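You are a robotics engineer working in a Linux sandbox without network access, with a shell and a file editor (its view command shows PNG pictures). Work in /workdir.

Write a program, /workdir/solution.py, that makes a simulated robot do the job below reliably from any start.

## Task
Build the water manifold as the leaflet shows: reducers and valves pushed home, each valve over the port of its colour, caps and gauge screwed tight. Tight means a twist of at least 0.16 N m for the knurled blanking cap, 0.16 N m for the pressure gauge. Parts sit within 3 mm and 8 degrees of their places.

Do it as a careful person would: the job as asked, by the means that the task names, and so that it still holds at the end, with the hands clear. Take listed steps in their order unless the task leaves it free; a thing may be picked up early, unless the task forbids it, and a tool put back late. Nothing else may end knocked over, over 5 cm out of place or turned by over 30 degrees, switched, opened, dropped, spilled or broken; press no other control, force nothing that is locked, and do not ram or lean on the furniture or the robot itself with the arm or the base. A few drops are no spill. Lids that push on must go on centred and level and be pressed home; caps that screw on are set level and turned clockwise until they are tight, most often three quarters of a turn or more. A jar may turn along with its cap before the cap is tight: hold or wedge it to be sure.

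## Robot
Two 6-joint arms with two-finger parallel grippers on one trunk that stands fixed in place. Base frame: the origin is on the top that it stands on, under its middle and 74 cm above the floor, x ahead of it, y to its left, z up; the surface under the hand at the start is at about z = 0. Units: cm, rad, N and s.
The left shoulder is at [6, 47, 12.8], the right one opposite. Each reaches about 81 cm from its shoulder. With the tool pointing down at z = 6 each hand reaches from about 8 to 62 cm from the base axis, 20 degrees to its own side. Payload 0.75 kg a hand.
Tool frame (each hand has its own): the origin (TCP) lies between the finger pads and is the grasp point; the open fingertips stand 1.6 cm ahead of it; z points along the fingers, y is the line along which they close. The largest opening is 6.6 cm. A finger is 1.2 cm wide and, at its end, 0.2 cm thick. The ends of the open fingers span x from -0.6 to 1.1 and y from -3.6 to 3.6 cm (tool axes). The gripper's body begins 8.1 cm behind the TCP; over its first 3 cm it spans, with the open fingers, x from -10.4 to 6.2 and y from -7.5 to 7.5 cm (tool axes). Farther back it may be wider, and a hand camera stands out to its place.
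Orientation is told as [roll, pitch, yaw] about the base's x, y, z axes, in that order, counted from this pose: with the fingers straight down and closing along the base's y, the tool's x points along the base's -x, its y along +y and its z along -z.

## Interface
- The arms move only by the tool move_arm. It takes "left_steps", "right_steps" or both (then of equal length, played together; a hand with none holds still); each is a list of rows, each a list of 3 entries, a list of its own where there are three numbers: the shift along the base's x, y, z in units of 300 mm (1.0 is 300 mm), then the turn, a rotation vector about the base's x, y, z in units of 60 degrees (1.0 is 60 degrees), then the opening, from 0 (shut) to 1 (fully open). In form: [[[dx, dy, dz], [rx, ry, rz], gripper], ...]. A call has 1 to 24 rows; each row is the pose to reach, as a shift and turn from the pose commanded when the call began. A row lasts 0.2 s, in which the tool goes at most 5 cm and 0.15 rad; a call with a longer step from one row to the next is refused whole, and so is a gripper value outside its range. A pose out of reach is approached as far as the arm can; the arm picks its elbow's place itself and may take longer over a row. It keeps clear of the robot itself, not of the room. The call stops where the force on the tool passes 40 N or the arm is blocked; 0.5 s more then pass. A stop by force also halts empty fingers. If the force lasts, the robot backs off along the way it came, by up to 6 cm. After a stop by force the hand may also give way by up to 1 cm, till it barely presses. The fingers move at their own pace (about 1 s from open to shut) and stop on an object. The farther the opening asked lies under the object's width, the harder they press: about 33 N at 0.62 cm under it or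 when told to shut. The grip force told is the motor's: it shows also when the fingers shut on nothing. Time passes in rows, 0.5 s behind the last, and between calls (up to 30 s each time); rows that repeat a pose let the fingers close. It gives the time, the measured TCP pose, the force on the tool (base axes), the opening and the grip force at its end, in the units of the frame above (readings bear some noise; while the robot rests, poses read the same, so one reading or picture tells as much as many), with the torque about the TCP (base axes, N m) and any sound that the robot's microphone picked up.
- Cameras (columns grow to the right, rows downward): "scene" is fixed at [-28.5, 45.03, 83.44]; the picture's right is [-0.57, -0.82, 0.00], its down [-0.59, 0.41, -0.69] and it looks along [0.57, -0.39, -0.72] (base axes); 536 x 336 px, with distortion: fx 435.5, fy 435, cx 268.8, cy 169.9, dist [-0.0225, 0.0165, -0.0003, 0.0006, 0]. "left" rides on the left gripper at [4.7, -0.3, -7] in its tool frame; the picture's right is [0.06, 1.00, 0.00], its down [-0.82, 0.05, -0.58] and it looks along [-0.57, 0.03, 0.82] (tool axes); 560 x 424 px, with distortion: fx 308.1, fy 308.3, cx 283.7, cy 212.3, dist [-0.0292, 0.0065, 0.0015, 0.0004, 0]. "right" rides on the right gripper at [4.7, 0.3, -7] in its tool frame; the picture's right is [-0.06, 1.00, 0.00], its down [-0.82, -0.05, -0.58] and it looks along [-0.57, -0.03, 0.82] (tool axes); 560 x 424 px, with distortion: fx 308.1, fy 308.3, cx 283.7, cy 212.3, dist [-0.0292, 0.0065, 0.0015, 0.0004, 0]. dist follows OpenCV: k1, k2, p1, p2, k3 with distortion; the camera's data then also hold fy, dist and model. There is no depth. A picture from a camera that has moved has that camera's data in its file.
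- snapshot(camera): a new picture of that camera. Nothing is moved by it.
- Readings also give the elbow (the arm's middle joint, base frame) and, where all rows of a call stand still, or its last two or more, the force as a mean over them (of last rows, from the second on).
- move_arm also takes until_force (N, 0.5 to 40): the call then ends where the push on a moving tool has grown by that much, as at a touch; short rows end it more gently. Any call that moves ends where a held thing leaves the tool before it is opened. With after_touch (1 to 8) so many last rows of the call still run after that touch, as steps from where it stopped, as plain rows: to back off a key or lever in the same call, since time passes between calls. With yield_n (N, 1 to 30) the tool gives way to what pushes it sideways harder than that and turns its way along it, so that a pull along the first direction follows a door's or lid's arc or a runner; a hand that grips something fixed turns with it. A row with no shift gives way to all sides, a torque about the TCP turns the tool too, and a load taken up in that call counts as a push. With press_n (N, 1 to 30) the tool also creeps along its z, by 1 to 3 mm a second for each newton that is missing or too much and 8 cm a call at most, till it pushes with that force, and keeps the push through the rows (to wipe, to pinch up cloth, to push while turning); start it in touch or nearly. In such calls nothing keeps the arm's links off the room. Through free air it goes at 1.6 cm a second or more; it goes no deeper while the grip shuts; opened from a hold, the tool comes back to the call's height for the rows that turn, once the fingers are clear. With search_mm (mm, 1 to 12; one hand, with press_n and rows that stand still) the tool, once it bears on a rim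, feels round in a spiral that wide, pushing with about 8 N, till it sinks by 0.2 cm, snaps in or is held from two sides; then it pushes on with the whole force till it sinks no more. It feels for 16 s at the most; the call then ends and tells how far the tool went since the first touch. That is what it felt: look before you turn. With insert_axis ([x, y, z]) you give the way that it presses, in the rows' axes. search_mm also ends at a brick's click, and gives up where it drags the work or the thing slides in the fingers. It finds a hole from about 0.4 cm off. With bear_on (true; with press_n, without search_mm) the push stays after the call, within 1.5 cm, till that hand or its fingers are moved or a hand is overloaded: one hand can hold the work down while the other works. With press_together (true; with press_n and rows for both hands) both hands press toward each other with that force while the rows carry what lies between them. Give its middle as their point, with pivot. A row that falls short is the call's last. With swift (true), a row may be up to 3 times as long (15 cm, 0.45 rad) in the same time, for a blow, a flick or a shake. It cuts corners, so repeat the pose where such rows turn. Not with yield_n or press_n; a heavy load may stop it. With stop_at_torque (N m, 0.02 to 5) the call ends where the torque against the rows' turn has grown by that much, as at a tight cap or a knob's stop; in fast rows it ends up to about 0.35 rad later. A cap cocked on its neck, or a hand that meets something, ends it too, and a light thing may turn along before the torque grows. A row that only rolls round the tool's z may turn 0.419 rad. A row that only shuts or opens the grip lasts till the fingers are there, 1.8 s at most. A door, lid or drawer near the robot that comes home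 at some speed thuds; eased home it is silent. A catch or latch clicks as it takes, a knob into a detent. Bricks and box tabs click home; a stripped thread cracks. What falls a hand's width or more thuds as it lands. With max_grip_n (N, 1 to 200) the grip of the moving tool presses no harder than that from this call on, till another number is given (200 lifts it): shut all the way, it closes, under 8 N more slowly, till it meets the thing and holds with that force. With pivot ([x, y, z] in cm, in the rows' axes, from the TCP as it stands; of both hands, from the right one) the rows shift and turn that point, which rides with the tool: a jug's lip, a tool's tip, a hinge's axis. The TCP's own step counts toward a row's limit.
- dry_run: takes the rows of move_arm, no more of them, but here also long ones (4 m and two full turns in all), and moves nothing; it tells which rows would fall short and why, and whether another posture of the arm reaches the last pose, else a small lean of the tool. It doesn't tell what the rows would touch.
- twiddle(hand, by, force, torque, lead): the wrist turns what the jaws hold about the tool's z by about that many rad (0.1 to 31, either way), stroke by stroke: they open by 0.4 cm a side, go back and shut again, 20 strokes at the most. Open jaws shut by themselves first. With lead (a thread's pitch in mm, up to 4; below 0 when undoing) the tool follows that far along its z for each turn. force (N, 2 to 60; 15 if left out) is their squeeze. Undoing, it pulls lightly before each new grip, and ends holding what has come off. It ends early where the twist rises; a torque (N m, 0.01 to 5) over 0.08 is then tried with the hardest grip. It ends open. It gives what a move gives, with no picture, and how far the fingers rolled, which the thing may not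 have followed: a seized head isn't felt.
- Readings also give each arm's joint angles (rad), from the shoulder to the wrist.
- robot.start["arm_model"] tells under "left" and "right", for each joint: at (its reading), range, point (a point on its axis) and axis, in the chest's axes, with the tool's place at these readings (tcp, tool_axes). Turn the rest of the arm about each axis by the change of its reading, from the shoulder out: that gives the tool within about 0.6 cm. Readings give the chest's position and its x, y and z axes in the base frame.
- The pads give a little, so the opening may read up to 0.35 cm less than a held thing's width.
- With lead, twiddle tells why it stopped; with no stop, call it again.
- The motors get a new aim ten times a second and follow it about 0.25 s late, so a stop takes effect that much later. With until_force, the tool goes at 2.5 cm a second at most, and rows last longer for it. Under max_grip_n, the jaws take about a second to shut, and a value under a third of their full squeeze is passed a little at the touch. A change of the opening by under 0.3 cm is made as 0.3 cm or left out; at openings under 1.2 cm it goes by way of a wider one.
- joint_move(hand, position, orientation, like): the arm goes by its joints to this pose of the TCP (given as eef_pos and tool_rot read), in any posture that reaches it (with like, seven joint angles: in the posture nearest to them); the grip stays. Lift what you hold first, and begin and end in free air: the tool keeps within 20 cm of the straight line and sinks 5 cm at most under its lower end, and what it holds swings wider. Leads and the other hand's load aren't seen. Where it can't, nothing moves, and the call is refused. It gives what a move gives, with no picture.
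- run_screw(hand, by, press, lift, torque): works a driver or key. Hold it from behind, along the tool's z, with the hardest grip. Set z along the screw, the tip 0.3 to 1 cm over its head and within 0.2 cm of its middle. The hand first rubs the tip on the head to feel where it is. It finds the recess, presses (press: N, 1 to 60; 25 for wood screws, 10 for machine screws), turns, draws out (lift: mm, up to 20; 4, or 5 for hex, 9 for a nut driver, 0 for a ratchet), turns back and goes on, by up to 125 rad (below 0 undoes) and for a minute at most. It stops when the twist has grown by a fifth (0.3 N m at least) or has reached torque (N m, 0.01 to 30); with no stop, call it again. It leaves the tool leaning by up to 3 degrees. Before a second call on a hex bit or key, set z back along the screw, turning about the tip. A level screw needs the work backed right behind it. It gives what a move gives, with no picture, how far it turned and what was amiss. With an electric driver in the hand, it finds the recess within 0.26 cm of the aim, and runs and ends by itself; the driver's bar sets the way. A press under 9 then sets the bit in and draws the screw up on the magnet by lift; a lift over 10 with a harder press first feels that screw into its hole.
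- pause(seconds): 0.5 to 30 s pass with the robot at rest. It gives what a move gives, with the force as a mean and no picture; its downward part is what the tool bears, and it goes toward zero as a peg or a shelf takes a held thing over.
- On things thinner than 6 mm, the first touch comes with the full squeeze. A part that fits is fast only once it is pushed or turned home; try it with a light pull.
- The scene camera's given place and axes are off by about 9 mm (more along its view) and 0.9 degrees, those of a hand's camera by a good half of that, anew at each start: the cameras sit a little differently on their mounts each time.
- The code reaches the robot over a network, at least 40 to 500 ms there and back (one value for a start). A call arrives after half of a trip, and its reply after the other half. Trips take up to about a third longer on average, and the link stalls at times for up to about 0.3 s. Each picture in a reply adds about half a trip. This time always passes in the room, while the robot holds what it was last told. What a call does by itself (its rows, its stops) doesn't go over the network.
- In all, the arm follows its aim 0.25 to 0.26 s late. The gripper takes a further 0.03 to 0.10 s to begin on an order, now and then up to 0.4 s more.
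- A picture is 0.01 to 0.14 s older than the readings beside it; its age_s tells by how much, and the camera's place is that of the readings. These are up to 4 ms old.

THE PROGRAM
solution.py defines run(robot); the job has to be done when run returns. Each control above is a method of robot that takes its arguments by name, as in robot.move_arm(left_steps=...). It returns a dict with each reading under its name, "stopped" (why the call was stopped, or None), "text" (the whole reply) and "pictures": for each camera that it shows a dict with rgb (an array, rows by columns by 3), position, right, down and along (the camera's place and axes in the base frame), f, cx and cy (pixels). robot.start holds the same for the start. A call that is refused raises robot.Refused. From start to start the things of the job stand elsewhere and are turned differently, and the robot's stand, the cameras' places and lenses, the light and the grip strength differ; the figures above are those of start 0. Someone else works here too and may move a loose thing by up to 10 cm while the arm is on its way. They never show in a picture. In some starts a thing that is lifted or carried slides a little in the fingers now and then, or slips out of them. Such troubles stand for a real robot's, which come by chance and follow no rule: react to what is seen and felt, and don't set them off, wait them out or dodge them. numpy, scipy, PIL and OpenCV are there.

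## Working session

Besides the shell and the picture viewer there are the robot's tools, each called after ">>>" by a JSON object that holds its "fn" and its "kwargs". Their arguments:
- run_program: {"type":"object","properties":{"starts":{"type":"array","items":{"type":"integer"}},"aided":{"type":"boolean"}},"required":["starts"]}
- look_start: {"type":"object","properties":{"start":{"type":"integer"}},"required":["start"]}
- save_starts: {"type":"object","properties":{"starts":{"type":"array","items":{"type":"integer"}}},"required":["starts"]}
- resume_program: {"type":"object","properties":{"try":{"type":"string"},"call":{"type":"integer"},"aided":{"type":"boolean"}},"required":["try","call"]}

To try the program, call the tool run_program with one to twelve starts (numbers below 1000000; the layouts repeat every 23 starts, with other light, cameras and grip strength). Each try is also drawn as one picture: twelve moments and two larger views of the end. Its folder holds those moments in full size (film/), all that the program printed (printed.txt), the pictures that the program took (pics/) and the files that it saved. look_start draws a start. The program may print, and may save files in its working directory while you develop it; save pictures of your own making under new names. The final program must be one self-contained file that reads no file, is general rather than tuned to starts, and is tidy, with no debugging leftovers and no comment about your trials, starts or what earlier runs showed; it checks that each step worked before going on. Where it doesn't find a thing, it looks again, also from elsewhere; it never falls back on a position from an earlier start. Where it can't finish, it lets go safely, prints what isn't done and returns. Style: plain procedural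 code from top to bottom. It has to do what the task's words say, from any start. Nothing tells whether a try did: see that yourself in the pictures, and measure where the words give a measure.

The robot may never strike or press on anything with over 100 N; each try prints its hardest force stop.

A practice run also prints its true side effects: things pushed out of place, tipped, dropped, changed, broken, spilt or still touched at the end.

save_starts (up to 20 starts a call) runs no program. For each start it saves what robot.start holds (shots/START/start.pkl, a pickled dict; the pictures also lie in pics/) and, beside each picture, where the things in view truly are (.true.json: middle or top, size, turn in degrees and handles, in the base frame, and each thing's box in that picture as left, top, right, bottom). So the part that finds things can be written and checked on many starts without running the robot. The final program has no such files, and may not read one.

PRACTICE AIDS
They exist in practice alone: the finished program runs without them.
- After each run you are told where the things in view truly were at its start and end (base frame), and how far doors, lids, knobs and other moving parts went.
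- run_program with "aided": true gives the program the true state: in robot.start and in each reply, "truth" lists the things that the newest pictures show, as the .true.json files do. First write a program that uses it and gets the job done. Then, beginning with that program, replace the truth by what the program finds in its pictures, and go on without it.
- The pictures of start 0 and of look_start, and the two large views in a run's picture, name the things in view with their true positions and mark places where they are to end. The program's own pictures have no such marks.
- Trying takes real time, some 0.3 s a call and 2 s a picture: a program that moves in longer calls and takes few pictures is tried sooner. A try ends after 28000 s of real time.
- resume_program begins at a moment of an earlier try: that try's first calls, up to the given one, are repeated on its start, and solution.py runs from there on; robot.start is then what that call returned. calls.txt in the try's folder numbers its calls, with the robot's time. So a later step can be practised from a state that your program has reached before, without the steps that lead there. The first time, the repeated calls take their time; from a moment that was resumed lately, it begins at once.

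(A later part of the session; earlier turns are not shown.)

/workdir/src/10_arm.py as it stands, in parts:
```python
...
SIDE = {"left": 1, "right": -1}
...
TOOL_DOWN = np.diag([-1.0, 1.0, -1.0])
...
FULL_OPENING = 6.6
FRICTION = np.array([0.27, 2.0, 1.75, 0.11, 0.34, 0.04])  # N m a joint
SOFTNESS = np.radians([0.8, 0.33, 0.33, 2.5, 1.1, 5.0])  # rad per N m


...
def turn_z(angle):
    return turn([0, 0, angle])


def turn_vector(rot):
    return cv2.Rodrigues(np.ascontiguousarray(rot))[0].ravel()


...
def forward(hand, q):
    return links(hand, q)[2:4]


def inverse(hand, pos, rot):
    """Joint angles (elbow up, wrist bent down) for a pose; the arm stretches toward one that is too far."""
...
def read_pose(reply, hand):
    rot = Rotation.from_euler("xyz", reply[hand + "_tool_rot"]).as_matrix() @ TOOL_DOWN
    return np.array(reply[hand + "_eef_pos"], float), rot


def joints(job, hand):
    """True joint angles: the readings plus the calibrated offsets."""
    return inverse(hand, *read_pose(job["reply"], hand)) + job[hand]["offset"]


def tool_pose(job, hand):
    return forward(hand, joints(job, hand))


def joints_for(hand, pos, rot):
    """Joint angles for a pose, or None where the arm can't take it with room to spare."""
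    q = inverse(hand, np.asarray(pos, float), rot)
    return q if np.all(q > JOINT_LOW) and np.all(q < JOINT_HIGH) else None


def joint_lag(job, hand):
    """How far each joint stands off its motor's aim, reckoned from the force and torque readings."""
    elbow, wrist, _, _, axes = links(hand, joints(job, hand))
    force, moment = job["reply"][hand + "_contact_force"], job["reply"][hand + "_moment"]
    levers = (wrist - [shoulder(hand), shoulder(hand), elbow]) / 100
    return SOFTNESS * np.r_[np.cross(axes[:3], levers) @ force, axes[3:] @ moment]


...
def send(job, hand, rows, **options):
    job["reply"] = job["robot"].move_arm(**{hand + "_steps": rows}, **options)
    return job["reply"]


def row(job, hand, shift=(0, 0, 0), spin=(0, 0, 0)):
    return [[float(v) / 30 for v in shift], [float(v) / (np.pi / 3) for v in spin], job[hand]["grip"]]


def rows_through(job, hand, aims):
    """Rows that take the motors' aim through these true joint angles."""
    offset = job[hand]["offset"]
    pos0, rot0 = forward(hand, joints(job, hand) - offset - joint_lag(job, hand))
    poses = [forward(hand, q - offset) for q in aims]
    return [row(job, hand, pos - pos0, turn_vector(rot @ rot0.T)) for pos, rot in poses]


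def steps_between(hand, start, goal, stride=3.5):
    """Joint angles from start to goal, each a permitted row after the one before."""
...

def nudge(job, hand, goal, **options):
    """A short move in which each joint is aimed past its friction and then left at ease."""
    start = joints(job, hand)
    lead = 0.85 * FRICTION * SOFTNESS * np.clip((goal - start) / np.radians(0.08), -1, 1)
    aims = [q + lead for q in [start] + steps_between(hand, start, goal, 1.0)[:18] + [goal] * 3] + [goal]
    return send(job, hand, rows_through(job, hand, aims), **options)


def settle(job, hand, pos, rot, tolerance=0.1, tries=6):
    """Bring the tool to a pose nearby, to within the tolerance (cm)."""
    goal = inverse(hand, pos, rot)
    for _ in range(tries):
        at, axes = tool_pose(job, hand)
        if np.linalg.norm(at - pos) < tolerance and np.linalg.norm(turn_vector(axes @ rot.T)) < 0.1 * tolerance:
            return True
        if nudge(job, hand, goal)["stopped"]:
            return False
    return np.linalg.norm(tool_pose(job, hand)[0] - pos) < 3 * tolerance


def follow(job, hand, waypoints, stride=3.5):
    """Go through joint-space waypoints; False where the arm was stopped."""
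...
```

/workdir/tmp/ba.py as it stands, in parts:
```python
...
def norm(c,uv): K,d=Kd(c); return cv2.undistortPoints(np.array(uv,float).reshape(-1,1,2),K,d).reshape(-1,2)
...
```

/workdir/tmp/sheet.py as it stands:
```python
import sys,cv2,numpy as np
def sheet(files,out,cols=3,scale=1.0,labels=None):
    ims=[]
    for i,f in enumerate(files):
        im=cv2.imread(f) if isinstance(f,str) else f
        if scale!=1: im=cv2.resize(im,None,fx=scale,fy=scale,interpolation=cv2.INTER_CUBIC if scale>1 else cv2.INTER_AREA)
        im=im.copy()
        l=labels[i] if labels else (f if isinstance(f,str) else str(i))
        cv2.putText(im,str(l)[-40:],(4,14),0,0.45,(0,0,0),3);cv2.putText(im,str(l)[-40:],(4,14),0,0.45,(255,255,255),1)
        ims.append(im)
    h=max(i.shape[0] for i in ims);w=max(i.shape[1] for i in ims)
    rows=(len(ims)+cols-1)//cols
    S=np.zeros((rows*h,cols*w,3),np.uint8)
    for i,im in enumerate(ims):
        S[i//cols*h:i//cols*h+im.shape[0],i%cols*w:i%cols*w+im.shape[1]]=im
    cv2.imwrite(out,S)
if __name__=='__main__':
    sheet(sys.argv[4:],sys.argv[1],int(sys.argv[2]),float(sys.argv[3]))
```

```bash
cd /workdir; cat runs/008_start4/out.txt
```

```text
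right arr [-0.09 -0.06 -0.22]
 [-0.71  1.53 -4.4 ] 0.3 [-1.01  2.03 -3.1 ] 0.7 [0.79 0.13 0.3 ] 0.4 [-1.51  0.83 -4.4 ] 0.6 [-0.01  0.73 -0.04  0.27  0.15 -0.15]
 [-1.66  0.44 -3.2 ] 0.7 [ 1.44 -0.66 -3.7 ] 0.6 [-1.86  1.44 -3.8 ] 0.4 [ 0.74  0.84 -4.1 ] 0.2 [ 0.15  0.67 -0.4  -0.28  0.28  0.  ]
 [ 0.74  0.23 -0.44] 0.6 [-1.36  0.23 -3.74] 0.7 [ 1.34  0.43 -1.54] 0.3 [-2.36  0.73 -1.94] 0.6 [ 0.37  0.26  0.35  0.25 -0.07  0.05]
 [-0.7  0.5 -6.6] 0.5 [-0.5  0.8 -1.4] 0.5 [-0.07  0.07 -0.34  0.28  0.29  0.05]
right arr [-0.06  0.1   0.27]
 [ 0.36 -2.34 -0.  ] 0.7 [-1.94  0.66 -1.2 ] 1.0 [-0.44 -0.94 -0.9 ] 0.2 [-0.44  1.76  1.6 ] 0.3 [ 0.04 -0.06  0.02 -0.29  0.18 -0.05]
 [-0.19 -1.55 -1.49] 0.5 [0.21 0.85 1.51] 0.8 [ 0.91 -1.25  0.31] 0.4 [-0.39  0.75 -0.29] 0.2 [ 0.29  0.26  0.22 -0.16 -0.33 -0.1 ]
 [-0.67  0.16 -1.31] 0.6 [-1.47 -0.84 -3.21] 0.6 [-0.07  0.56 -0.71] 0.8 [0.33 0.56 0.79] 0.4 [ 0.    0.14 -0.32  0.2   0.28  0.1 ]
 [-0.8  0.3 -1.4] 0.6 [-1.3 -1.7 -2.5] 0.4 [ 0.02  0.43  0.07  0.21 -0.16  0.  ]
left arr [-0.26  0.26 -0.43]
 [-0.13  0.79 -2.38] 0.6 [-1.43 -1.11 -1.98] 0.2 [-0.83 -1.31 -2.38] 0.2 [3.67 1.59 1.62] 0.5 [ 0.21 -0.03  0.26  0.27 -0.29 -0.1 ]
 [-3.92 -0.64 -1.78] 0.2 [0.48 0.06 0.32] 0.4 [ 0.98  0.36 -1.18] 0.3 [1.88 1.76 1.12] 0.3 [ 0.25 -0.05  0.51  0.12 -0.26  0.05]
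 [-0.96 -1.44 -5.24] 0.5 [ 0.74  0.06 -0.94] 0.5 [ 0.14 -0.64 -1.94] 0.3 [-0.26  1.76 -2.84] 0.8 [ 0.49  0.14  0.52  0.25 -0.28 -0.  ]
 [-5.7 -2.6 -4. ] 0.5 [ 0.7  0.8 -1.8] 0.3 [-0.1   0.11  0.17  0.19 -0.23 -0.  ]
left arr [-0.11 -0.28  0.24]
 [ 0.7   0.94 -0.85] 0.5 [ 0.1   0.44 -0.85] 0.6 [0.6  0.14 0.95] 0.4 [-0.9   1.04 -2.55] 0.5 [ 0.02  0.48  0.08  0.25 -0.27  0.3 ]
 [ 0.42 -1.28  0.8 ] 0.4 [-0.28 -0.88 -0.3 ] 0.2 [-1.18 -0.08  0.1 ] 0.6 [-1.68 -0.78 -1.  ] 0.5 [ 0.02  0.17  0.14 -0.28 -0.02 -0.1 ]
 [ 0.65  1.66 -1.89] 0.7 [-1.35 -1.74 -0.09] 0.6 [-0.55 -0.14 -1.49] 0.8 [-0.45 -0.04  0.01] 0.5 [ 0.11  0.44 -0.13  0.24  0.    0.05]
 [-0.2  0.3 -2.8] 0.6 [ 0.3 -1.9 -0.5] 0.5 [ 0.27  0.21 -0.36 -0.29  0.28 -0.14]
```

```bash
cd /workdir; cat src/10_arm.py > solution.py; cat >> solution.py <<'E'
import pickle
def run(robot):
    job=dict(robot=robot,reply=robot.start,left=dict(offset=np.zeros(6),grip=1.),right=dict(offset=np.zeros(6),grip=1.))
    D={}
    for h in ('right','left'):
        s=SIDE[h]; q0=inverse(h,np.array([28,6*s,15.]),TOOL_DOWN); follow(job,h,[q0]); a0=0; L=[]
        for a in list(np.arange(.2,1.7,.2))+list(np.arange(1.4,-1.7,-.2))+list(np.arange(-1.4,1.7,.2))+[0,1.2,0,-1.2,0,.6,-.6,0]:
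            d=np.radians([.6,1,-1,1,1,1]); p0,R0=forward(h,q0+a0*d); p,R=forward(h,q0+a*d); a0=a
            send(job,h,[row(job,h,p-p0,turn_vector(R@R0.T))]*2)
            L.append(np.r_[np.degrees(a*d),np.degrees(joints(job,h)-q0),joint_lag(job,h)/SOFTNESS])
        D[h]=np.array(L); follow(job,h,[inverse(h,np.array([28,35*s,22.]),TOOL_DOWN)])
    pickle.dump(D,open('d.pkl','wb'))
E
cat > tmp/plot.py <<'E'
import numpy as np,cv2
def plot(series,w=330,h=260,title=''):
    im=np.full((h,w,3),255,np.uint8); X=np.concatenate([s[0] for s in series]); Y=np.concatenate([s[1] for s in series])
    x0,x1,y0,y1=X.min(),X.max(),Y.min(),Y.max(); f=lambda x,y:(int(10+(x-x0)/(x1-x0+1e-9)*(w-20)),int(h-10-(y-y0)/(y1-y0+1e-9)*(h-35)))
    cv2.line(im,f(x0,0),f(x1,0),(200,200,200)); cv2.line(im,f(0,y0),f(0,y1),(200,200,200))
    for k,(x,y) in enumerate(series):
        c=[(200,0,0),(0,0,220),(0,150,0),(0,140,200),(150,0,150),(0,0,0)][k%6]; P=[f(a,b) for a,b in zip(x,y)]
        for a,b in zip(P,P[1:]): cv2.line(im,a,b,c); cv2.circle(im,b,2,c,-1)
    cv2.putText(im,'%s x[%.2f,%.2f] y[%.2f,%.2f]'%(title,x0,x1,y0,y1),(4,14),0,.42,(0,0,0)); return im
E
```

```text
(no output)
```

>>> {"fn": "run_program", "kwargs": {"starts": [4], "aided": true}}

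```text
start 4: the program ran to its end; ended at 114 s after 100 calls; force stops 0; side effects: none; picture: runs/009_start4/film.png
truly, at the start (base frame, cm): copper reducer middle [44.9, 37.9, 1.1], turned -170.0 degrees; blue valve middle [36.1, 8.7, 1.2], turned -17.0 degrees; knurled blanking cap middle [28.6, 39.7, 0.8], turned -178.0 degrees; copper reducer middle [19.6, 30.6, 1.1], turned 74.0 degrees; green valve middle [44.3, 4.3, 1.2], turned -119.0 degrees; knurled blanking cap middle [42.2, 22.5, 0.8], turned 159.0 degrees; copper reducer middle [48.0, 49.7, 1.1], turned 89.0 degrees; yellow valve middle [36.7, -22.1, 1.2], turned 17.0 degrees; copper reducer middle [9.9, 27.6, 1.1], turned 177.0 degrees; red valve middle [16.1, 4.8, 1.2], turned -10.0 degrees; knurled blanking cap middle [40.3, -12.5, 0.8], turned 137.0 degrees; pressure gauge middle [20.0, -12.0, 1.6], turned -11.0 degrees; sink trap carton middle [68.0, -36.0, 5.0], turned -97.0 degrees
truly, at the end (base frame, cm): copper reducer middle [44.9, 37.9, 1.1], turned -170.0 degrees; blue valve middle [36.1, 8.7, 1.2], turned -17.0 degrees; knurled blanking cap middle [28.6, 39.7, 0.8], turned -178.0 degrees; copper reducer middle [19.6, 30.6, 1.1], turned 74.0 degrees; green valve middle [44.3, 4.3, 1.2], turned -119.0 degrees; knurled blanking cap middle [42.2, 22.5, 0.8], turned 159.0 degrees; copper reducer middle [48.0, 49.7, 1.1], turned 89.0 degrees; yellow valve middle [36.7, -22.1, 1.2], turned 17.0 degrees; knurled blanking cap middle [30.9, -34.9, 0.8], turned -97.0 degrees; copper reducer middle [9.9, 27.6, 1.1], turned 177.0 degrees; red valve middle [16.1, 4.8, 1.2], turned -10.0 degrees; knurled blanking cap middle [40.3, -12.5, 0.8], turned 137.0 degrees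; pressure gauge middle [20.0, -12.0, 1.6], turned -11.0 degrees; sink trap carton middle [68.0, -36.0, 5.0], turned -97.0 degrees
```

```bash
cd /workdir/tmp; python3 -c "
from plot import *; import pickle
D=pickle.load(open('../runs/009_start4/d.pkl','rb')); rows=[]
for h,A in D.items():
    rows.append(np.hstack([plot([(A[:-8,j],A[:-8,6+j]),(A[-9:,j],A[-9:,6+j])],title='q%d/cmd'%j) for j in range(6)]))
    rows.append(np.hstack([plot([(A[:,12+j],A[:,6+j]-A[:,j])],title='lag/tau') for j in range(6)]))
    print([np.polyfit(A[:,6+j]-A[:,j],A[:,12+j],1).round(2) for j in range(6)])
cv2.imwrite('a.png',np.vstack(rows))
"
```

```text
[array([ 0.9 , -0.27]), array([ 2.92, -2.07]), array([2.21, 0.69]), array([0.31, 0.18]), array([ 0.23, -0.08]), array([0.07, 0.  ])]
[array([ 1.04, -0.33]), array([ 2.83, -0.65]), array([ 2.53, -1.13]), array([0.32, 0.16]), array([0.53, 0.02]), array([ 0.09, -0.03])]
```

View /workdir/tmp/a.png

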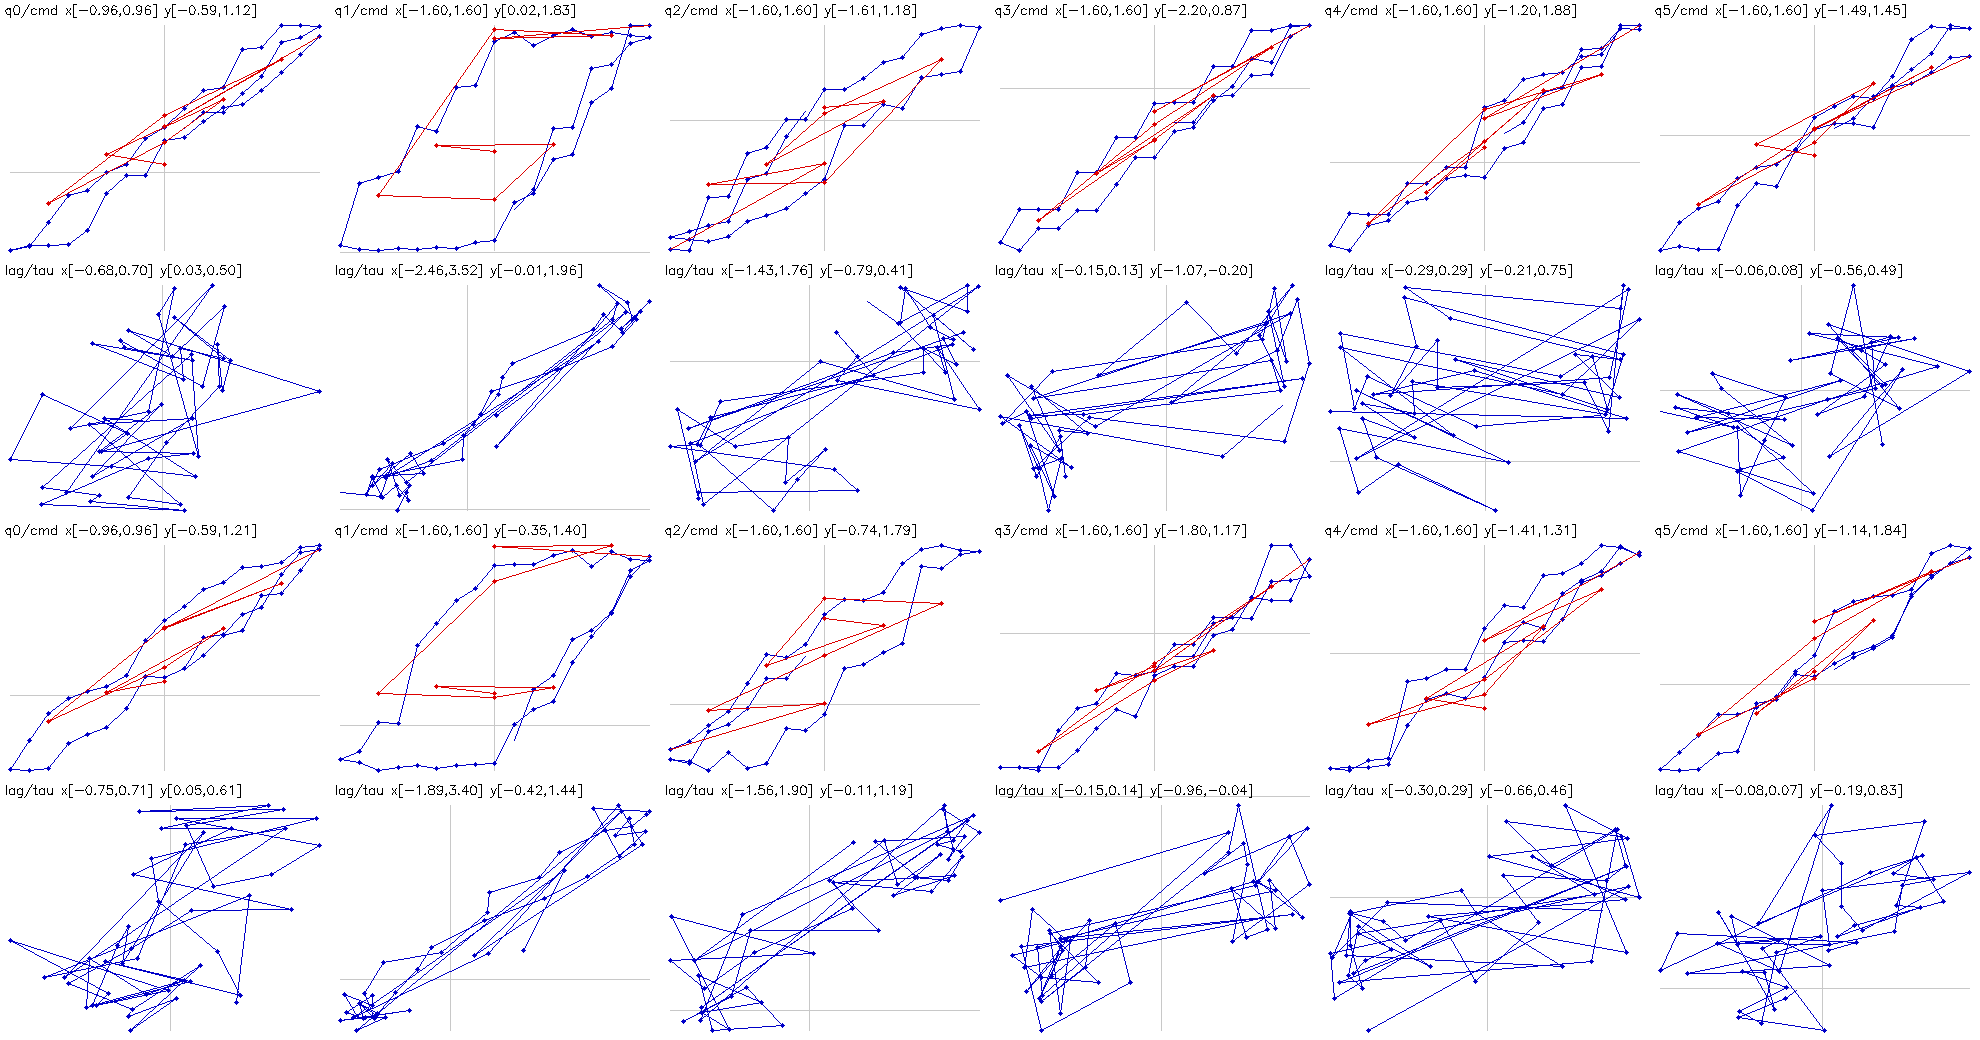

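```bash
cd /workdir; python3 - <<'E'
s=open('src/10_arm.py').read()
s=s.replace('''FRICTION = np.array([0.27, 2.0, 1.75, 0.11, 0.34, 0.04])  # N m a joint
SOFTNESS = np.radians([0.8, 0.33, 0.33, 2.5, 1.1, 5.0])  # rad per N m
''','''FRICTION = np.array([0.3, 2.2, 1.4, 0.11, 0.27, 0.04])  # N m a joint
IDLE_TORQUE = np.array([0.0, 0.6, 0.15, 0.0, 0.0, 0.0])
SOFTNESS = np.radians([0.3, 0.32, 0.27, 1.5, 0.5, 3.0])  # rad per N m
''')
s=s.replace('''    return inverse(hand, *read_pose(job["reply"], hand)) + job[hand]["offset"]
''','''    return np.delete(job["reply"][hand + "_joint angles"], 2) + job[hand]["offset"]
''')
s=s.replace('''    return SOFTNESS * np.r_[np.cross(axes[:3], levers) @ force, axes[3:] @ moment]
''','''    return SOFTNESS * (np.r_[np.cross(axes[:3], levers) @ force, axes[3:] @ moment] - IDLE_TORQUE)
''')
a=s.index('def nudge'); b=s.index('def settle')
s=s[:a]+'''def nudge(job, hand, goal, **options):
    """A short move in which each joint that has to turn is aimed past its friction."""
    start, lag = joints(job, hand), joint_lag(job, hand)
    way = np.sign(goal - start)
    slack = np.maximum(FRICTION * SOFTNESS + way * lag, 0) * np.clip(abs(goal - start) / np.radians(0.12), 0, 1)
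    aims = [q - lag + way * slack for q in steps_between(hand, start, goal, 1.0)[-22:] + [goal]]
    return send(job, hand, rows_through(job, hand, aims), **options)


'''+s[b:]
open('src/10_arm.py','w').write(s)
E
cat > tmp/dev.py <<'E'

# ---- dev helpers
import pickle
np.set_printoptions(suppress=True,linewidth=200,precision=2)
OUT=open('out.txt','a')
def log(*a): print(*a,file=OUT,flush=True)
def mkjob(robot):
    return dict(robot=robot,reply=robot.start,left=dict(offset=np.radians([-2.1,-0.22,0.28,4.16,1.48,-3.6]),grip=robot.start['left_grip_width']/6.6),right=dict(offset=np.radians([0.16,0.13,-0.25,-0.71,0.25,0.08]),grip=robot.start['right_grip_width']/6.6))
def goto(job,h,p,R,tol=None):
    q=inverse(h,np.array(p,float),R)
    if joints_for(h,p,R) is None: log('marginal',h,p,q)
    ok=follow(job,h,[q])
    if not ok: log('STOP',job['reply']['stopped'])
    if tol: st(job,h,p,R,tol)
def st(job,h,p,R,tol):
    p=np.array(p,float); s=''
    for i in range(8):
        a,Q=tool_pose(job,h); s+=' %s'%((a-p)*10).round(1)
        if np.linalg.norm((a-p)*[1,1,.5])<tol: break
        nudge(job,h,inverse(h,p,R))
    log('  settle',s)
def grip(job,h,w,n=1,**kw):
    job[h]['grip']=w/6.6; r=send(job,h,[row(job,h)]*n,**kw); log('  grip',w,r[h+'_grip_width'],r[h+'_grip_force'])
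def show(job,h,tag,name=None,text=False):
    r=job['reply']; p,R=tool_pose(job,h)
    log(tag,'t',r['clock'],'tcp',p,'z',R[:,2].round(3),'F',r[h+'_contact_force'],'M',r[h+'_moment'],'w',r[h+'_grip_width'],r['stopped'] or '',{k:v for k,v in r.items() if not k.startswith(('left','right','chest')) and k not in('text','pictures','truth','clock','stopped')})
    if name:
        s=job['robot'].snapshot(camera=h)
        log('     ',[(t['centre'],t['yaw'],t['tilt']) for t in s.get('truth',[]) if name in t['name'] and np.linalg.norm(np.array(t['centre'])-p)<10])
E
cat src/10_arm.py tmp/dev.py > solution.py; cat >> solution.py <<'E'
def run(robot):
    job=mkjob(robot); h='right'; D=TOOL_DOWN
    R=turn_z(np.radians(60))@D
    goto(job,h,[20,-15,18],R); goto(job,h,[14.2,-10.6,8],R,.15); st(job,h,[14.2,-10.6,3.1],R,.12); show(job,h,'pre','gauge')
    grip(job,h,0); show(job,h,'gripped','gauge')
    goto(job,h,[15,-11,12],R); show(job,h,'lifted','gauge')
    goto(job,h,[28,-15,13],D); goto(job,h,[28,-15,10.0],D,.08); show(job,h,'above','gauge')
    r=send(job,h,[row(job,h)]*8,press_n=8); show(job,h,'pressed','gauge'); log(r['text'][-300:])
    for i in range(3):
        r=robot.twiddle(hand=h,by=12,force=20,torque=0.25,lead=1.5); job['reply']=r; show(job,h,'twiddled','gauge'); log(r['text'][-300:])
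    grip(job,h,6.6); goto(job,h,[28,-15,18],D); show(job,h,'end','gauge')
E
```

```text
(no output)
```

>>> {"fn": "run_program", "kwargs": {"starts": [0], "aided": true}}

```text
start 0: the program ran to its end; ended at 215 s after 26 calls; force stops 0; side effects: none; picture: runs/010_start0/film.png
truly, at the start (base frame, cm): copper reducer middle [10.8, 10.4, 1.1], turned 46.0 degrees; blue valve middle [39.3, 0.8, 1.2], turned 13.0 degrees; knurled blanking cap middle [21.3, -1.5, 0.8], turned 160.0 degrees; copper reducer middle [32.4, 27.4, 1.1], turned -153.0 degrees; green valve middle [2.4, -22.9, 1.2], turned 8.0 degrees; knurled blanking cap middle [21.5, 30.0, 0.8], turned -108.0 degrees; copper reducer middle [49.5, 10.2, 1.1], turned -122.0 degrees; yellow valve middle [48.8, -2.5, 1.2], turned -7.0 degrees; knurled blanking cap middle [41.7, -6.2, 0.8], turned -88.0 degrees; copper reducer middle [44.0, 27.2, 1.1], turned 107.0 degrees; red valve middle [39.0, -46.9, 1.2], turned -20.0 degrees; knurled blanking cap middle [48.2, -13.7, 0.8], turned 163.0 degrees; pressure gauge middle [14.2, -10.6, 1.6], turned -129.0 degrees; leaflet middle [65.9, 6.6, 13.3], turned -89.0 degrees
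truly, at the end (base frame, cm): copper reducer middle [10.8, 10.4, 1.1], turned 46.0 degrees; blue valve middle [39.3, 0.8, 1.2], turned 13.0 degrees; knurled blanking cap middle [21.3, -1.5, 0.8], turned 160.0 degrees; copper reducer middle [32.4, 27.4, 1.1], turned -153.0 degrees; green valve middle [2.4, -22.9, 1.2], turned 8.0 degrees; knurled blanking cap middle [21.5, 30.0, 0.8], turned -108.0 degrees; copper reducer middle [49.5, 10.2, 1.1], turned -122.0 degrees; yellow valve middle [48.8, -2.5, 1.2], turned -7.0 degrees; knurled blanking cap middle [41.7, -6.2, 0.8], turned -88.0 degrees; copper reducer middle [44.0, 27.2, 1.1], turned 107.0 degrees; red valve middle [39.0, -46.9, 1.2], turned -20.0 degrees; knurled blanking cap middle [48.2, -13.7, 0.8], turned 163.0 degrees; pressure gauge middle [28.0, -15.0, 6.8], turned -114.0 degrees; leaflet middle [65.9, 6.6, 13.3], turned -89.0 degrees
```

```bash
cd /workdir; cat runs/010_start0/out.txt; cd tmp; python3 sheet.py a.png 4 0.7 $(ls ../runs/010_start0/pics/*.png | tail -n +4)
```

```text
  settle  [ 2.1 -1.1  4.5] [-0.   0.5  1.1]
  settle  [-0.   0.5 50.1] [-0.6 -0.5 -1.2]
pre t 8.0 tcp [ 14.14 -10.65   2.98] z [-0.   -0.01 -1.  ] F [1.3, 1.5, 5.2] M [-0.34, 0.09, -0.01] w 6.6  {}
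      [([14.2, -10.6, 1.6], -129.0, 0)]
  grip 0 4.8 33.0
gripped t 10.3 tcp [ 14.12 -10.68   2.93] z [-0.   -0.01 -1.  ] F [2.0, 4.8, 6.3] M [-0.28, 0.21, -0.03] w 4.8  {}
      [([14.2, -10.6, 1.6], -130.0, 0)]
lifted t 12.5 tcp [ 14.81 -10.87  11.37] z [-0.   -0.01 -1.  ] F [1.2, 1.1, -8.8] M [0.37, -0.12, 0.01] w 4.8  {}
      [([14.9, -10.8, 10.1], -130.0, 0)]
  settle  [-0.2  0.3  5.5] [-0.7  0.5 -1.4] [ 0.8 -0.8  1.4] [ 0.7 -0.4 -0.4]
above t 20.6 tcp [ 28.07 -15.04   9.96] z [ 0.  0. -1.] F [2.2, 0.8, 4.6] M [-0.32, 0.22, -0.02] w 4.8  {}
      [([28.2, -15.0, 8.6], 170.0, 1)]
pressed t 23.3 tcp [ 27.87 -15.05   8.46] z [-0. -0. -1.] F [-1.1, -1.8, 15.0] M [-0.29, 0.36, 0.0] w 4.8  {}
      [([28.0, -15.0, 7.1], 171.0, 0)]
ght_grip_force: 32.5
right_joint angles: [0.967, 0.19, 0.0, 1.819, 0.014, 1.133, 0.962]
right_elbow: [12.49, -37.51, 41.1]
right joints allow a turn about the tool's z of: [2.094, -4.014]
chest position: [0.01, 0.01, 12.8]
chest axes: [[1.0, 0.0, 0.0001], [0.0, 1.0, -0.0001], [-0.0001, 0.0001, 1.0]]
twiddled t 90.2 tcp [ 28.11 -14.77   7.1 ] z [-0.01  0.01 -1.  ] F [2.6, 4.1, 2.1] M [-0.3, 0.2, 0.0] w 6.6  {'fingers rolled': 4.992, 'strokes': 5}
      [([28.0, -15.0, 7.0], -114.0, 0)]
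nt: [-0.3, 0.2, 0.0]
right_grip_width: 6.6
right_grip_force: 0.2
right_joint angles: [0.962, 0.218, 0.0, 1.829, 0.023, 1.091, 2.688]
right_elbow: [12.99, -36.89, 40.82]
chest position: [0.01, 0.01, 12.8]
chest axes: [[1.0, 0.0, 0.0], [0.0, 1.0, 0.0], [0.0, 0.0, 1.0]]
fingers rolled: 4.992
strokes: 5
twiddled t 156.5 tcp [ 28.05 -15.51   7.17] z [-0.01  0.01 -1.  ] F [2.4, 3.5, -0.4] M [-0.09, 0.04, 0.02] w 6.6  {'fingers rolled': 9.425, 'strokes': 4}
      [([28.0, -15.0, 6.8], 66.0, 0)]
nt: [-0.09, 0.04, 0.02]
right_grip_width: 6.6
right_grip_force: 0.1
right_joint angles: [0.949, 0.197, 0.0, 1.857, 0.03, 1.082, 2.651]
right_elbow: [12.8, -37.51, 41.0]
chest position: [0.01, 0.01, 12.8]
chest axes: [[1.0, 0.0, 0.0], [0.0, 1.0, 0.0], [0.0, 0.0, 1.0]]
fingers rolled: 9.425
strokes: 4
twiddled t 209.4 tcp [ 28.12 -15.31   6.53] z [-0.02  0.01 -1.  ] F [-0.2, -2.8, 3.9] M [0.46, 0.05, 0.08] w 5.28 the grip shut on nothing {'fingers rolled': 3.142, 'strokes': 2}
      [([28.0, -15.0, 6.8], -114.0, 0)]
width: 5.28
right_grip_force: 17.6
right_joint angles: [0.946, 0.215, 0.0, 1.855, 0.04, 1.07, 1.03]
right_elbow: [13.1, -37.11, 40.89]
chest position: [0.01, 0.01, 12.8]
chest axes: [[1.0, 0.0, 0.0], [0.0, 1.0, 0.0], [0.0, 0.0, 1.0]]
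fingers rolled: 3.142
strokes: 2
stopped: the grip shut on nothing
  grip 6.6 6.6 0.0
end t 214.1 tcp [ 28.01 -14.74  17.19] z [-0.01 -0.01 -1.  ] F [0.5, 0.4, -7.8] M [0.34, -0.17, -0.02] w 6.6  {}
      []
```

View /workdir/tmp/a.png

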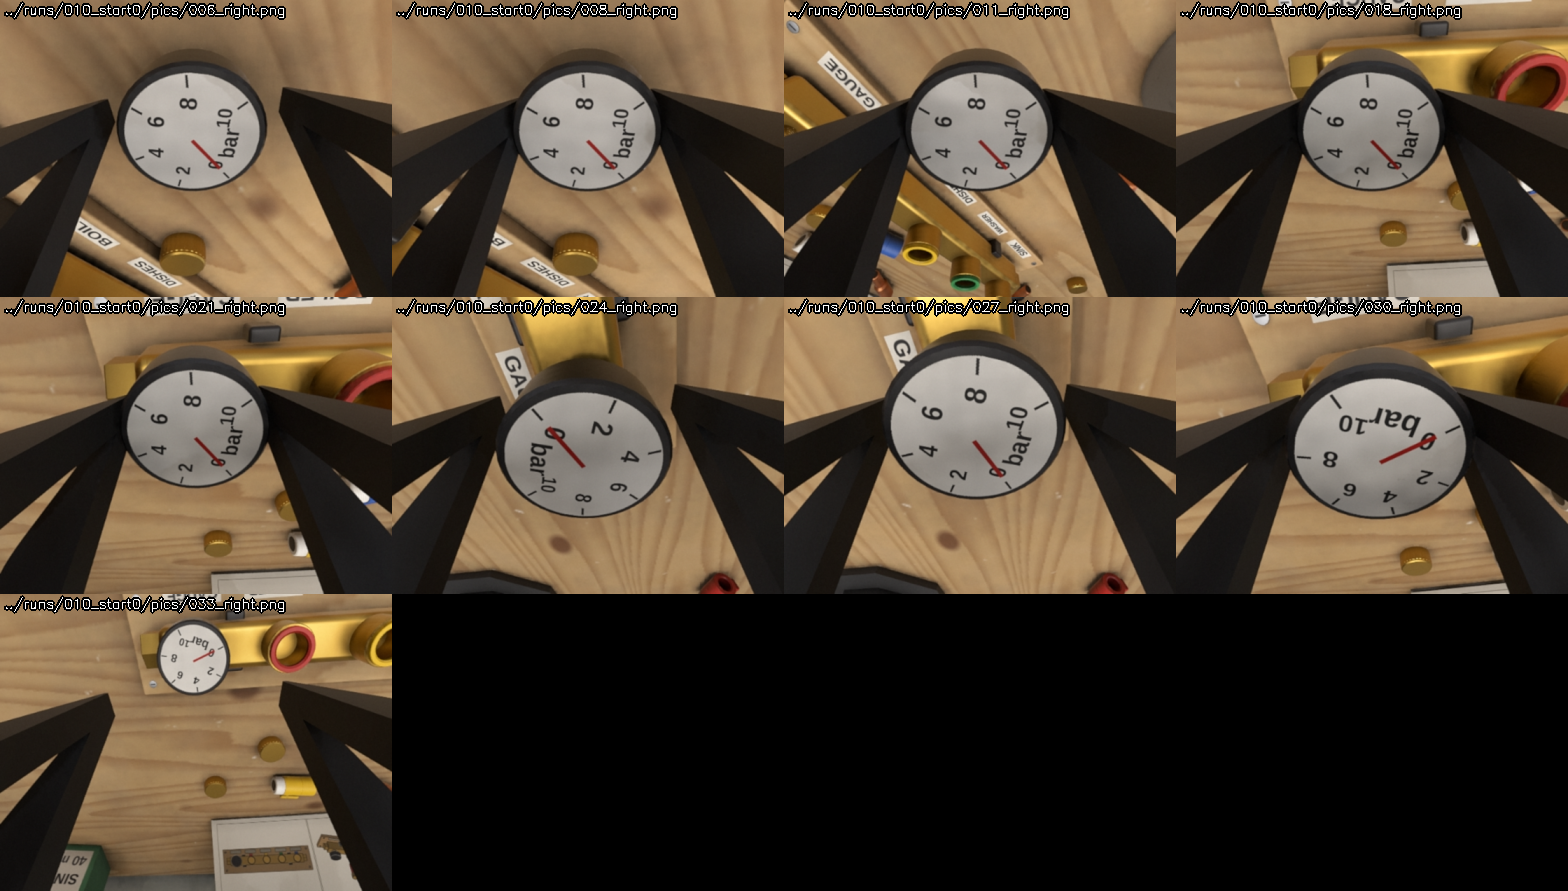

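```bash
cd /workdir; cat runs/010_start0/calls.txt | tr '\n' ';'; cat src/10_arm.py tmp/dev.py > solution.py; cat >> solution.py <<'E'
def run(robot):
    job=mkjob(robot); h='right'; D=TOOL_DOWN
    show(job,h,'start','gauge')
    grip(job,h,6.2); z=8.3
    for k in range(5):
        R=turn_z(np.radians(140))@D
        goto(job,h,[28,-15,z+.3],turn_z(np.radians(60))@D); goto(job,h,[28,-15,z+.2],R,.1); grip(job,h,0); show(job,h,'gripped','gauge')
        for i in range(6):
            r=send(job,h,[row(job,h,[0,0,-.015*(n+1)/4],[0,0,-.2*(n+1)]) for n in range(4)],stop_at_torque=.3); show(job,h,'  turned')
            if r['stopped']: break
        show(job,h,'after','gauge')
        if r['stopped']:
            for i in range(4):
                r=send(job,h,[row(job,h,[0,0,0],[0,0,-.03])]*3); show(job,h,'  more '+str(r['right_joint angles'][6]),'gauge')
            break
        grip(job,h,6.2); z-=.1
    grip(job,h,6.6); goto(job,h,[28,-15,18],D); show(job,h,'end','gauge')
E
```

```text
1 2.9 s move_arm;2 4.6 s move_arm;3 5.8 s move_arm;4 8.0 s move_arm;5 8.3 s snapshot;6 10.3 s move_arm;7 10.8 s snapshot;8 12.5 s move_arm;9 12.8 s snapshot;10 15.9 s move_arm;11 17.1 s move_arm;12 18.2 s move_arm;13 19.4 s move_arm;14 20.6 s move_arm;15 20.8 s snapshot;16 23.3 s move_arm;17 23.6 s snapshot;18 90.2 s twiddle;19 90.4 s snapshot;20 156.5 s twiddle;21 156.8 s snapshot;22 209.4 s twiddle;23 209.7 s snapshot;24 212.3 s move_arm;25 214.1 s move_arm;26 214.3 s snapshot;
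```

>>> {"fn": "resume_program", "kwargs": {"try": "010_start0", "call": 16, "aided": true}}

```text
start 0: the program ran to its end; ended at 156 s after 74 calls; force stops 0; side effects: none; picture: runs/011_start0/film.png
truly, at the start (base frame, cm): copper reducer middle [10.8, 10.4, 1.1], turned 46.0 degrees; blue valve middle [39.3, 0.8, 1.2], turned 13.0 degrees; knurled blanking cap middle [21.3, -1.5, 0.8], turned 160.0 degrees; copper reducer middle [32.4, 27.4, 1.1], turned -153.0 degrees; green valve middle [2.4, -22.9, 1.2], turned 8.0 degrees; knurled blanking cap middle [21.5, 30.0, 0.8], turned -108.0 degrees; copper reducer middle [49.5, 10.2, 1.1], turned -122.0 degrees; yellow valve middle [48.8, -2.5, 1.2], turned -7.0 degrees; knurled blanking cap middle [41.7, -6.2, 0.8], turned -88.0 degrees; copper reducer middle [44.0, 27.2, 1.1], turned 107.0 degrees; red valve middle [39.0, -46.9, 1.2], turned -20.0 degrees; knurled blanking cap middle [48.2, -13.7, 0.8], turned 163.0 degrees; pressure gauge middle [14.2, -10.6, 1.6], turned -129.0 degrees; leaflet middle [65.9, 6.6, 13.3], turned -89.0 degrees
truly, at the end (base frame, cm): copper reducer middle [10.8, 10.4, 1.1], turned 46.0 degrees; blue valve middle [39.3, 0.8, 1.2], turned 13.0 degrees; knurled blanking cap middle [21.3, -1.5, 0.8], turned 160.0 degrees; copper reducer middle [32.4, 27.4, 1.1], turned -153.0 degrees; green valve middle [2.4, -22.9, 1.2], turned 8.0 degrees; knurled blanking cap middle [21.5, 30.0, 0.8], turned -108.0 degrees; copper reducer middle [49.5, 10.2, 1.1], turned -122.0 degrees; yellow valve middle [48.8, -2.5, 1.2], turned -7.0 degrees; knurled blanking cap middle [41.7, -6.2, 0.8], turned -88.0 degrees; copper reducer middle [44.0,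 27.2, 1.1], turned 107.0 degrees; red valve middle [39.0, -46.9, 1.2], turned -20.0 degrees; knurled blanking cap middle [48.2, -13.7, 0.8], turned 163.0 degrees; pressure gauge middle [28.0, -15.0, 6.7], turned -52.0 degrees; leaflet middle [65.9, 6.6, 13.3], turned -89.0 degrees
```

```bash
cd /workdir; ls runs; cat runs/011*/out.txt | cut -c1-220
```

```text
002_start1
004_start0
005_start0
005_start23
006_start0
007_start0
008_start4
009_start4
010_start0
011_start0
start t 23.3 tcp [ 27.87 -15.05   8.46] z [-0. -0. -1.] F [-1.4, -1.3, 14.4] M [-0.27, 0.37, -0.01] w 4.8  {'arm_model': {'left': {'at': [0.25831, 0.00279, 0.0, 1.52332, 0.0014, 1.63014, 0.25604], 'range': [[-3.05433, 3.
      [([28.0, -15.0, 7.1], 171.0, 0)]
  grip 6.2 6.21 0.1
  settle  [-0.8 -1.5 -0.8] [-0.9  0.1 -0.7] [ 0.2 -0.5  0.3]
  grip 0 4.83 31.9
gripped t 36.4 tcp [ 28.02 -15.04   8.51] z [-0.    0.01 -1.  ] F [2.0, 3.4, 0.2] M [0.32, -0.16, -0.02] w 4.83  {}
      [([28.0, -15.0, 7.1], 170.0, 0)]
  turned t 38.3 tcp [ 28.02 -15.     8.55] z [ 0.01 -0.   -1.  ] F [3.9, 3.2, -1.3] M [0.06, 1.02, -0.04] w 4.83  {}
  turned t 39.9 tcp [ 28.02 -15.01   8.58] z [ 0.03 -0.02 -1.  ] F [-0.9, -1.1, -7.1] M [0.73, 0.44, 0.01] w 4.83  {}
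  turned t 41.5 tcp [ 27.98 -14.92   8.61] z [ 0.02 -0.05 -1.  ] F [-0.4, -2.4, -5.8] M [0.86, 0.0, 0.08] w 4.83  {}
  turned t 43.1 tcp [ 28.02 -14.96   8.59] z [-0.01 -0.06 -1.  ] F [-4.1, -6.7, -7.4] M [1.03, -0.71, 0.07] w 4.83  {}
  turned t 44.7 tcp [ 28.08 -14.96   8.56] z [-0.04 -0.04 -1.  ] F [2.3, 2.0, -0.2] M [-0.04, 0.44, 0.1] w 4.83  {}
  turned t 46.0 tcp [ 28.11 -15.01   8.56] z [-0.05 -0.03 -1.  ] F [9.3, 11.6, 0.4] M [-0.1, 0.6, 0.13] w 4.83  {}
after t 46.0 tcp [ 28.11 -15.01   8.56] z [-0.05 -0.03 -1.  ] F [9.3, 11.6, 0.4] M [-0.1, 0.6, 0.13] w 4.83  {}
      [([28.0, -15.0, 7.0], -89.0, 0)]
  grip 6.2 6.24 0.0
  settle  [-1.7  0.2 -0.7] [ 1.1 -1.5 -1.4] [-1.   0.1 -0.2]
  grip 0 4.86 32.8
gripped t 63.2 tcp [ 27.91 -14.98   8.46] z [ 0. -0. -1.] F [4.4, 5.1, -0.6] M [-0.34, 0.37, -0.05] w 4.86  {}
      [([28.0, -15.0, 7.0], -89.0, 0)]
  turned t 65.2 tcp [ 27.97 -14.86   8.52] z [ 0.03 -0.01 -1.  ] F [0.2, -2.0, -7.5] M [0.58, 1.01, 0.03] w 4.86  {}
  turned t 66.7 tcp [ 28.06 -14.87   8.51] z [ 0.03 -0.04 -1.  ] F [-2.4, -7.8, -9.9] M [1.2, 0.39, 0.04] w 4.89  {}
  turned t 68.3 tcp [ 28.12 -14.91   8.58] z [ 0.01 -0.07 -1.  ] F [-3.4, -9.3, -10.7] M [1.27, -0.23, 0.09] w 4.92  {}
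  turned t 69.8 tcp [ 28.12 -15.01   8.52] z [-0.02 -0.07 -1.  ] F [-3.6, -7.7, -9.7] M [0.15, -0.06, 0.14] w 4.92  {}
  turned t 71.4 tcp [ 28.05 -15.11   8.53] z [-0.06 -0.05 -1.  ] F [2.2, 0.2, 0.3] M [0.17, 0.41, 0.16] w 4.89  {}
  turned t 73.0 tcp [ 28.04 -15.12   8.5 ] z [-0.07 -0.03 -1.  ] F [4.1, 5.0, 1.9] M [-0.3, 0.43, 0.12] w 4.89  {}
after t 73.0 tcp [ 28.04 -15.12   8.5 ] z [-0.07 -0.03 -1.  ] F [4.1, 5.0, 1.9] M [-0.3, 0.43, 0.12] w 4.89  {}
      [([28.0, -15.0, 7.0], 8.0, 0)]
  grip 6.2 6.18 0.0
  settle  [-0.9 -0.4 -0.2]
  grip 0 4.86 33.0
gripped t 87.3 tcp [ 27.97 -14.95   8.41] z [-0.03 -0.   -1.  ] F [0.6, 1.9, 0.4] M [-0.26, 0.21, -0.03] w 4.86  {}
      [([28.0, -15.0, 7.0], 8.0, 0)]
  turned t 89.2 tcp [ 28.06 -14.98   8.41] z [-0.02  0.   -1.  ] F [5.7, 5.9, 5.4] M [-0.28, 1.16, -0.01] w 4.86  {}
  turned t 90.8 tcp [ 28.07 -14.98   8.35] z [ 0.01  0.   -1.  ] F [6.1, 6.5, 3.3] M [0.29, 1.2, -0.05] w 4.86  {}
  turned t 92.4 tcp [ 28.04 -15.03   8.31] z [ 0.03 -0.02 -1.  ] F [-4.2, -8.7, -3.6] M [1.22, 0.08, 0.01] w 4.86  {}
  turned t 94.0 tcp [ 28.09 -15.02   8.32] z [ 0.02 -0.04 -1.  ] F [-4.4, -7.1, -5.4] M [0.58, 0.03, 0.02] w 4.86  {}
  turned t 95.6 tcp [ 28.03 -15.     8.37] z [-0.   -0.06 -1.  ] F [-6.2, -8.8, -1.5] M [0.35, 0.46, 0.11] w 4.86  {}
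  turned t 97.0 tcp [ 28.05 -15.02   8.36] z [-0.03 -0.06 -1.  ] F [-2.7, -3.4, 0.3] M [0.02, 0.29, 0.12] w 4.86  {}
after t 97.0 tcp [ 28.05 -15.02   8.36] z [-0.03 -0.06 -1.  ] F [-2.7, -3.4, 0.3] M [0.02, 0.29, 0.12] w 4.86  {}
      [([28.0, -15.0, 6.9], 109.0, 0)]
  grip 6.2 6.18 0.1
  settle  [-0.8 -0.6 -3.7] [ 0.5 -0.7 -0.6]
  grip 0 4.83 32.8
gripped t 113.2 tcp [ 28.1  -15.05   8.22] z [-0. -0. -1.] F [6.2, 7.6, -0.2] M [-0.59, 0.52, -0.04] w 4.83  {}
      [([28.0, -15.0, 6.9], 109.0, 0)]
  turned t 115.2 tcp [ 28.03 -15.08   8.16] z [ 0.01 -0.01 -1.  ] F [5.5, 6.6, 0.0] M [0.24, 1.16, -0.03] w 4.83  {}
  turned t 116.8 tcp [ 27.91 -15.03   8.19] z [ 0.01 -0.03 -1.  ] F [-4.2, -7.6, -6.7] M [1.26, 0.61, -0.03] w 4.83  {}
  turned t 118.3 tcp [ 27.94 -14.99   8.22] z [ 0.01 -0.05 -1.  ] F [-4.2, -7.1, -7.2] M [1.15, -0.12, 0.13] w 4.83  {}
  turned t 120.0 tcp [ 27.92 -14.93   8.18] z [-0.01 -0.05 -1.  ] F [-5.3, -7.5, -8.5] M [1.13, -0.9, 0.08] w 4.83  {}
  turned t 121.6 tcp [ 28.06 -14.89   8.2 ] z [-0.04 -0.04 -1.  ] F [3.2, 2.8, -3.7] M [0.14, 0.73, 0.01] w 4.83  {}
  turned t 123.1 tcp [ 28.12 -14.94   8.23] z [-0.05 -0.02 -1.  ] F [7.7, 11.4, 0.2] M [-0.5, 0.13, 0.12] w 4.83  {}
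after t 123.1 tcp [ 28.12 -14.94   8.23] z [-0.05 -0.02 -1.  ] F [7.7, 11.4, 0.2] M [-0.5, 0.13, 0.12] w 4.83  {}
      [([28.0, -15.0, 6.8], -153.0, 0)]
  grip 6.2 6.21 0.1
  settle  [-0.1 -0.6 -1. ]
  grip 0 4.89 33.2
gripped t 137.5 tcp [ 28.03 -15.01   8.03] z [-0.03 -0.   -1.  ] F [0.2, 1.1, -0.5] M [-0.14, 0.12, 0.02] w 4.89  {}
      [([28.0, -15.0, 6.8], -153.0, 0)]
  turned t 139.5 tcp [ 28.06 -15.     8.02] z [-0.02  0.   -1.  ] F [7.9, 9.3, 2.0] M [-0.22, 1.18, 0.02] w 4.89  {}
  turned t 141.1 tcp [ 28.08 -15.01   8.  ] z [ 0.  0. -1.] F [6.0, 6.6, -0.5] M [0.5, 1.19, -0.09] w 4.86  {}
  turned t 142.6 tcp [ 28.04 -14.97   8.  ] z [ 0.03 -0.01 -1.  ] F [-2.6, -5.6, -4.6] M [0.82, 0.04, -0.02] w 4.89  {}
  turned t 144.2 tcp [ 28.04 -15.01   7.94] z [ 0.02 -0.04 -1.  ] F [-4.0, -6.9, -1.9] M [0.24, 0.31, 0.03] w 4.89  {}
  turned t 145.8 tcp [ 28.06 -15.03   7.98] z [-0.01 -0.06 -1.  ] F [-2.8, -7.6, -2.0] M [0.37, 0.61, 0.13] w 4.86  {}
  turned t 147.2 tcp [ 28.01 -15.     8.03] z [-0.03 -0.05 -1.  ] F [-4.3, -6.5, -2.5] M [0.37, -0.01, 0.11] w 4.86  {}
after t 147.2 tcp [ 28.01 -15.     8.03] z [-0.03 -0.05 -1.  ] F [-4.3, -6.5, -2.5] M [0.37, -0.01, 0.11] w 4.86  {}
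      [([28.0, -15.0, 6.7], -52.0, 0)]
  grip 6.2 6.18 0.0
  grip 6.6 6.57 0.0
end t 155.1 tcp [ 28.19 -14.88  17.52] z [-0.04 -0.03 -1.  ] F [1.9, 3.5, -5.7] M [0.24, -0.07, -0.03] w 6.57  {}
      []
```

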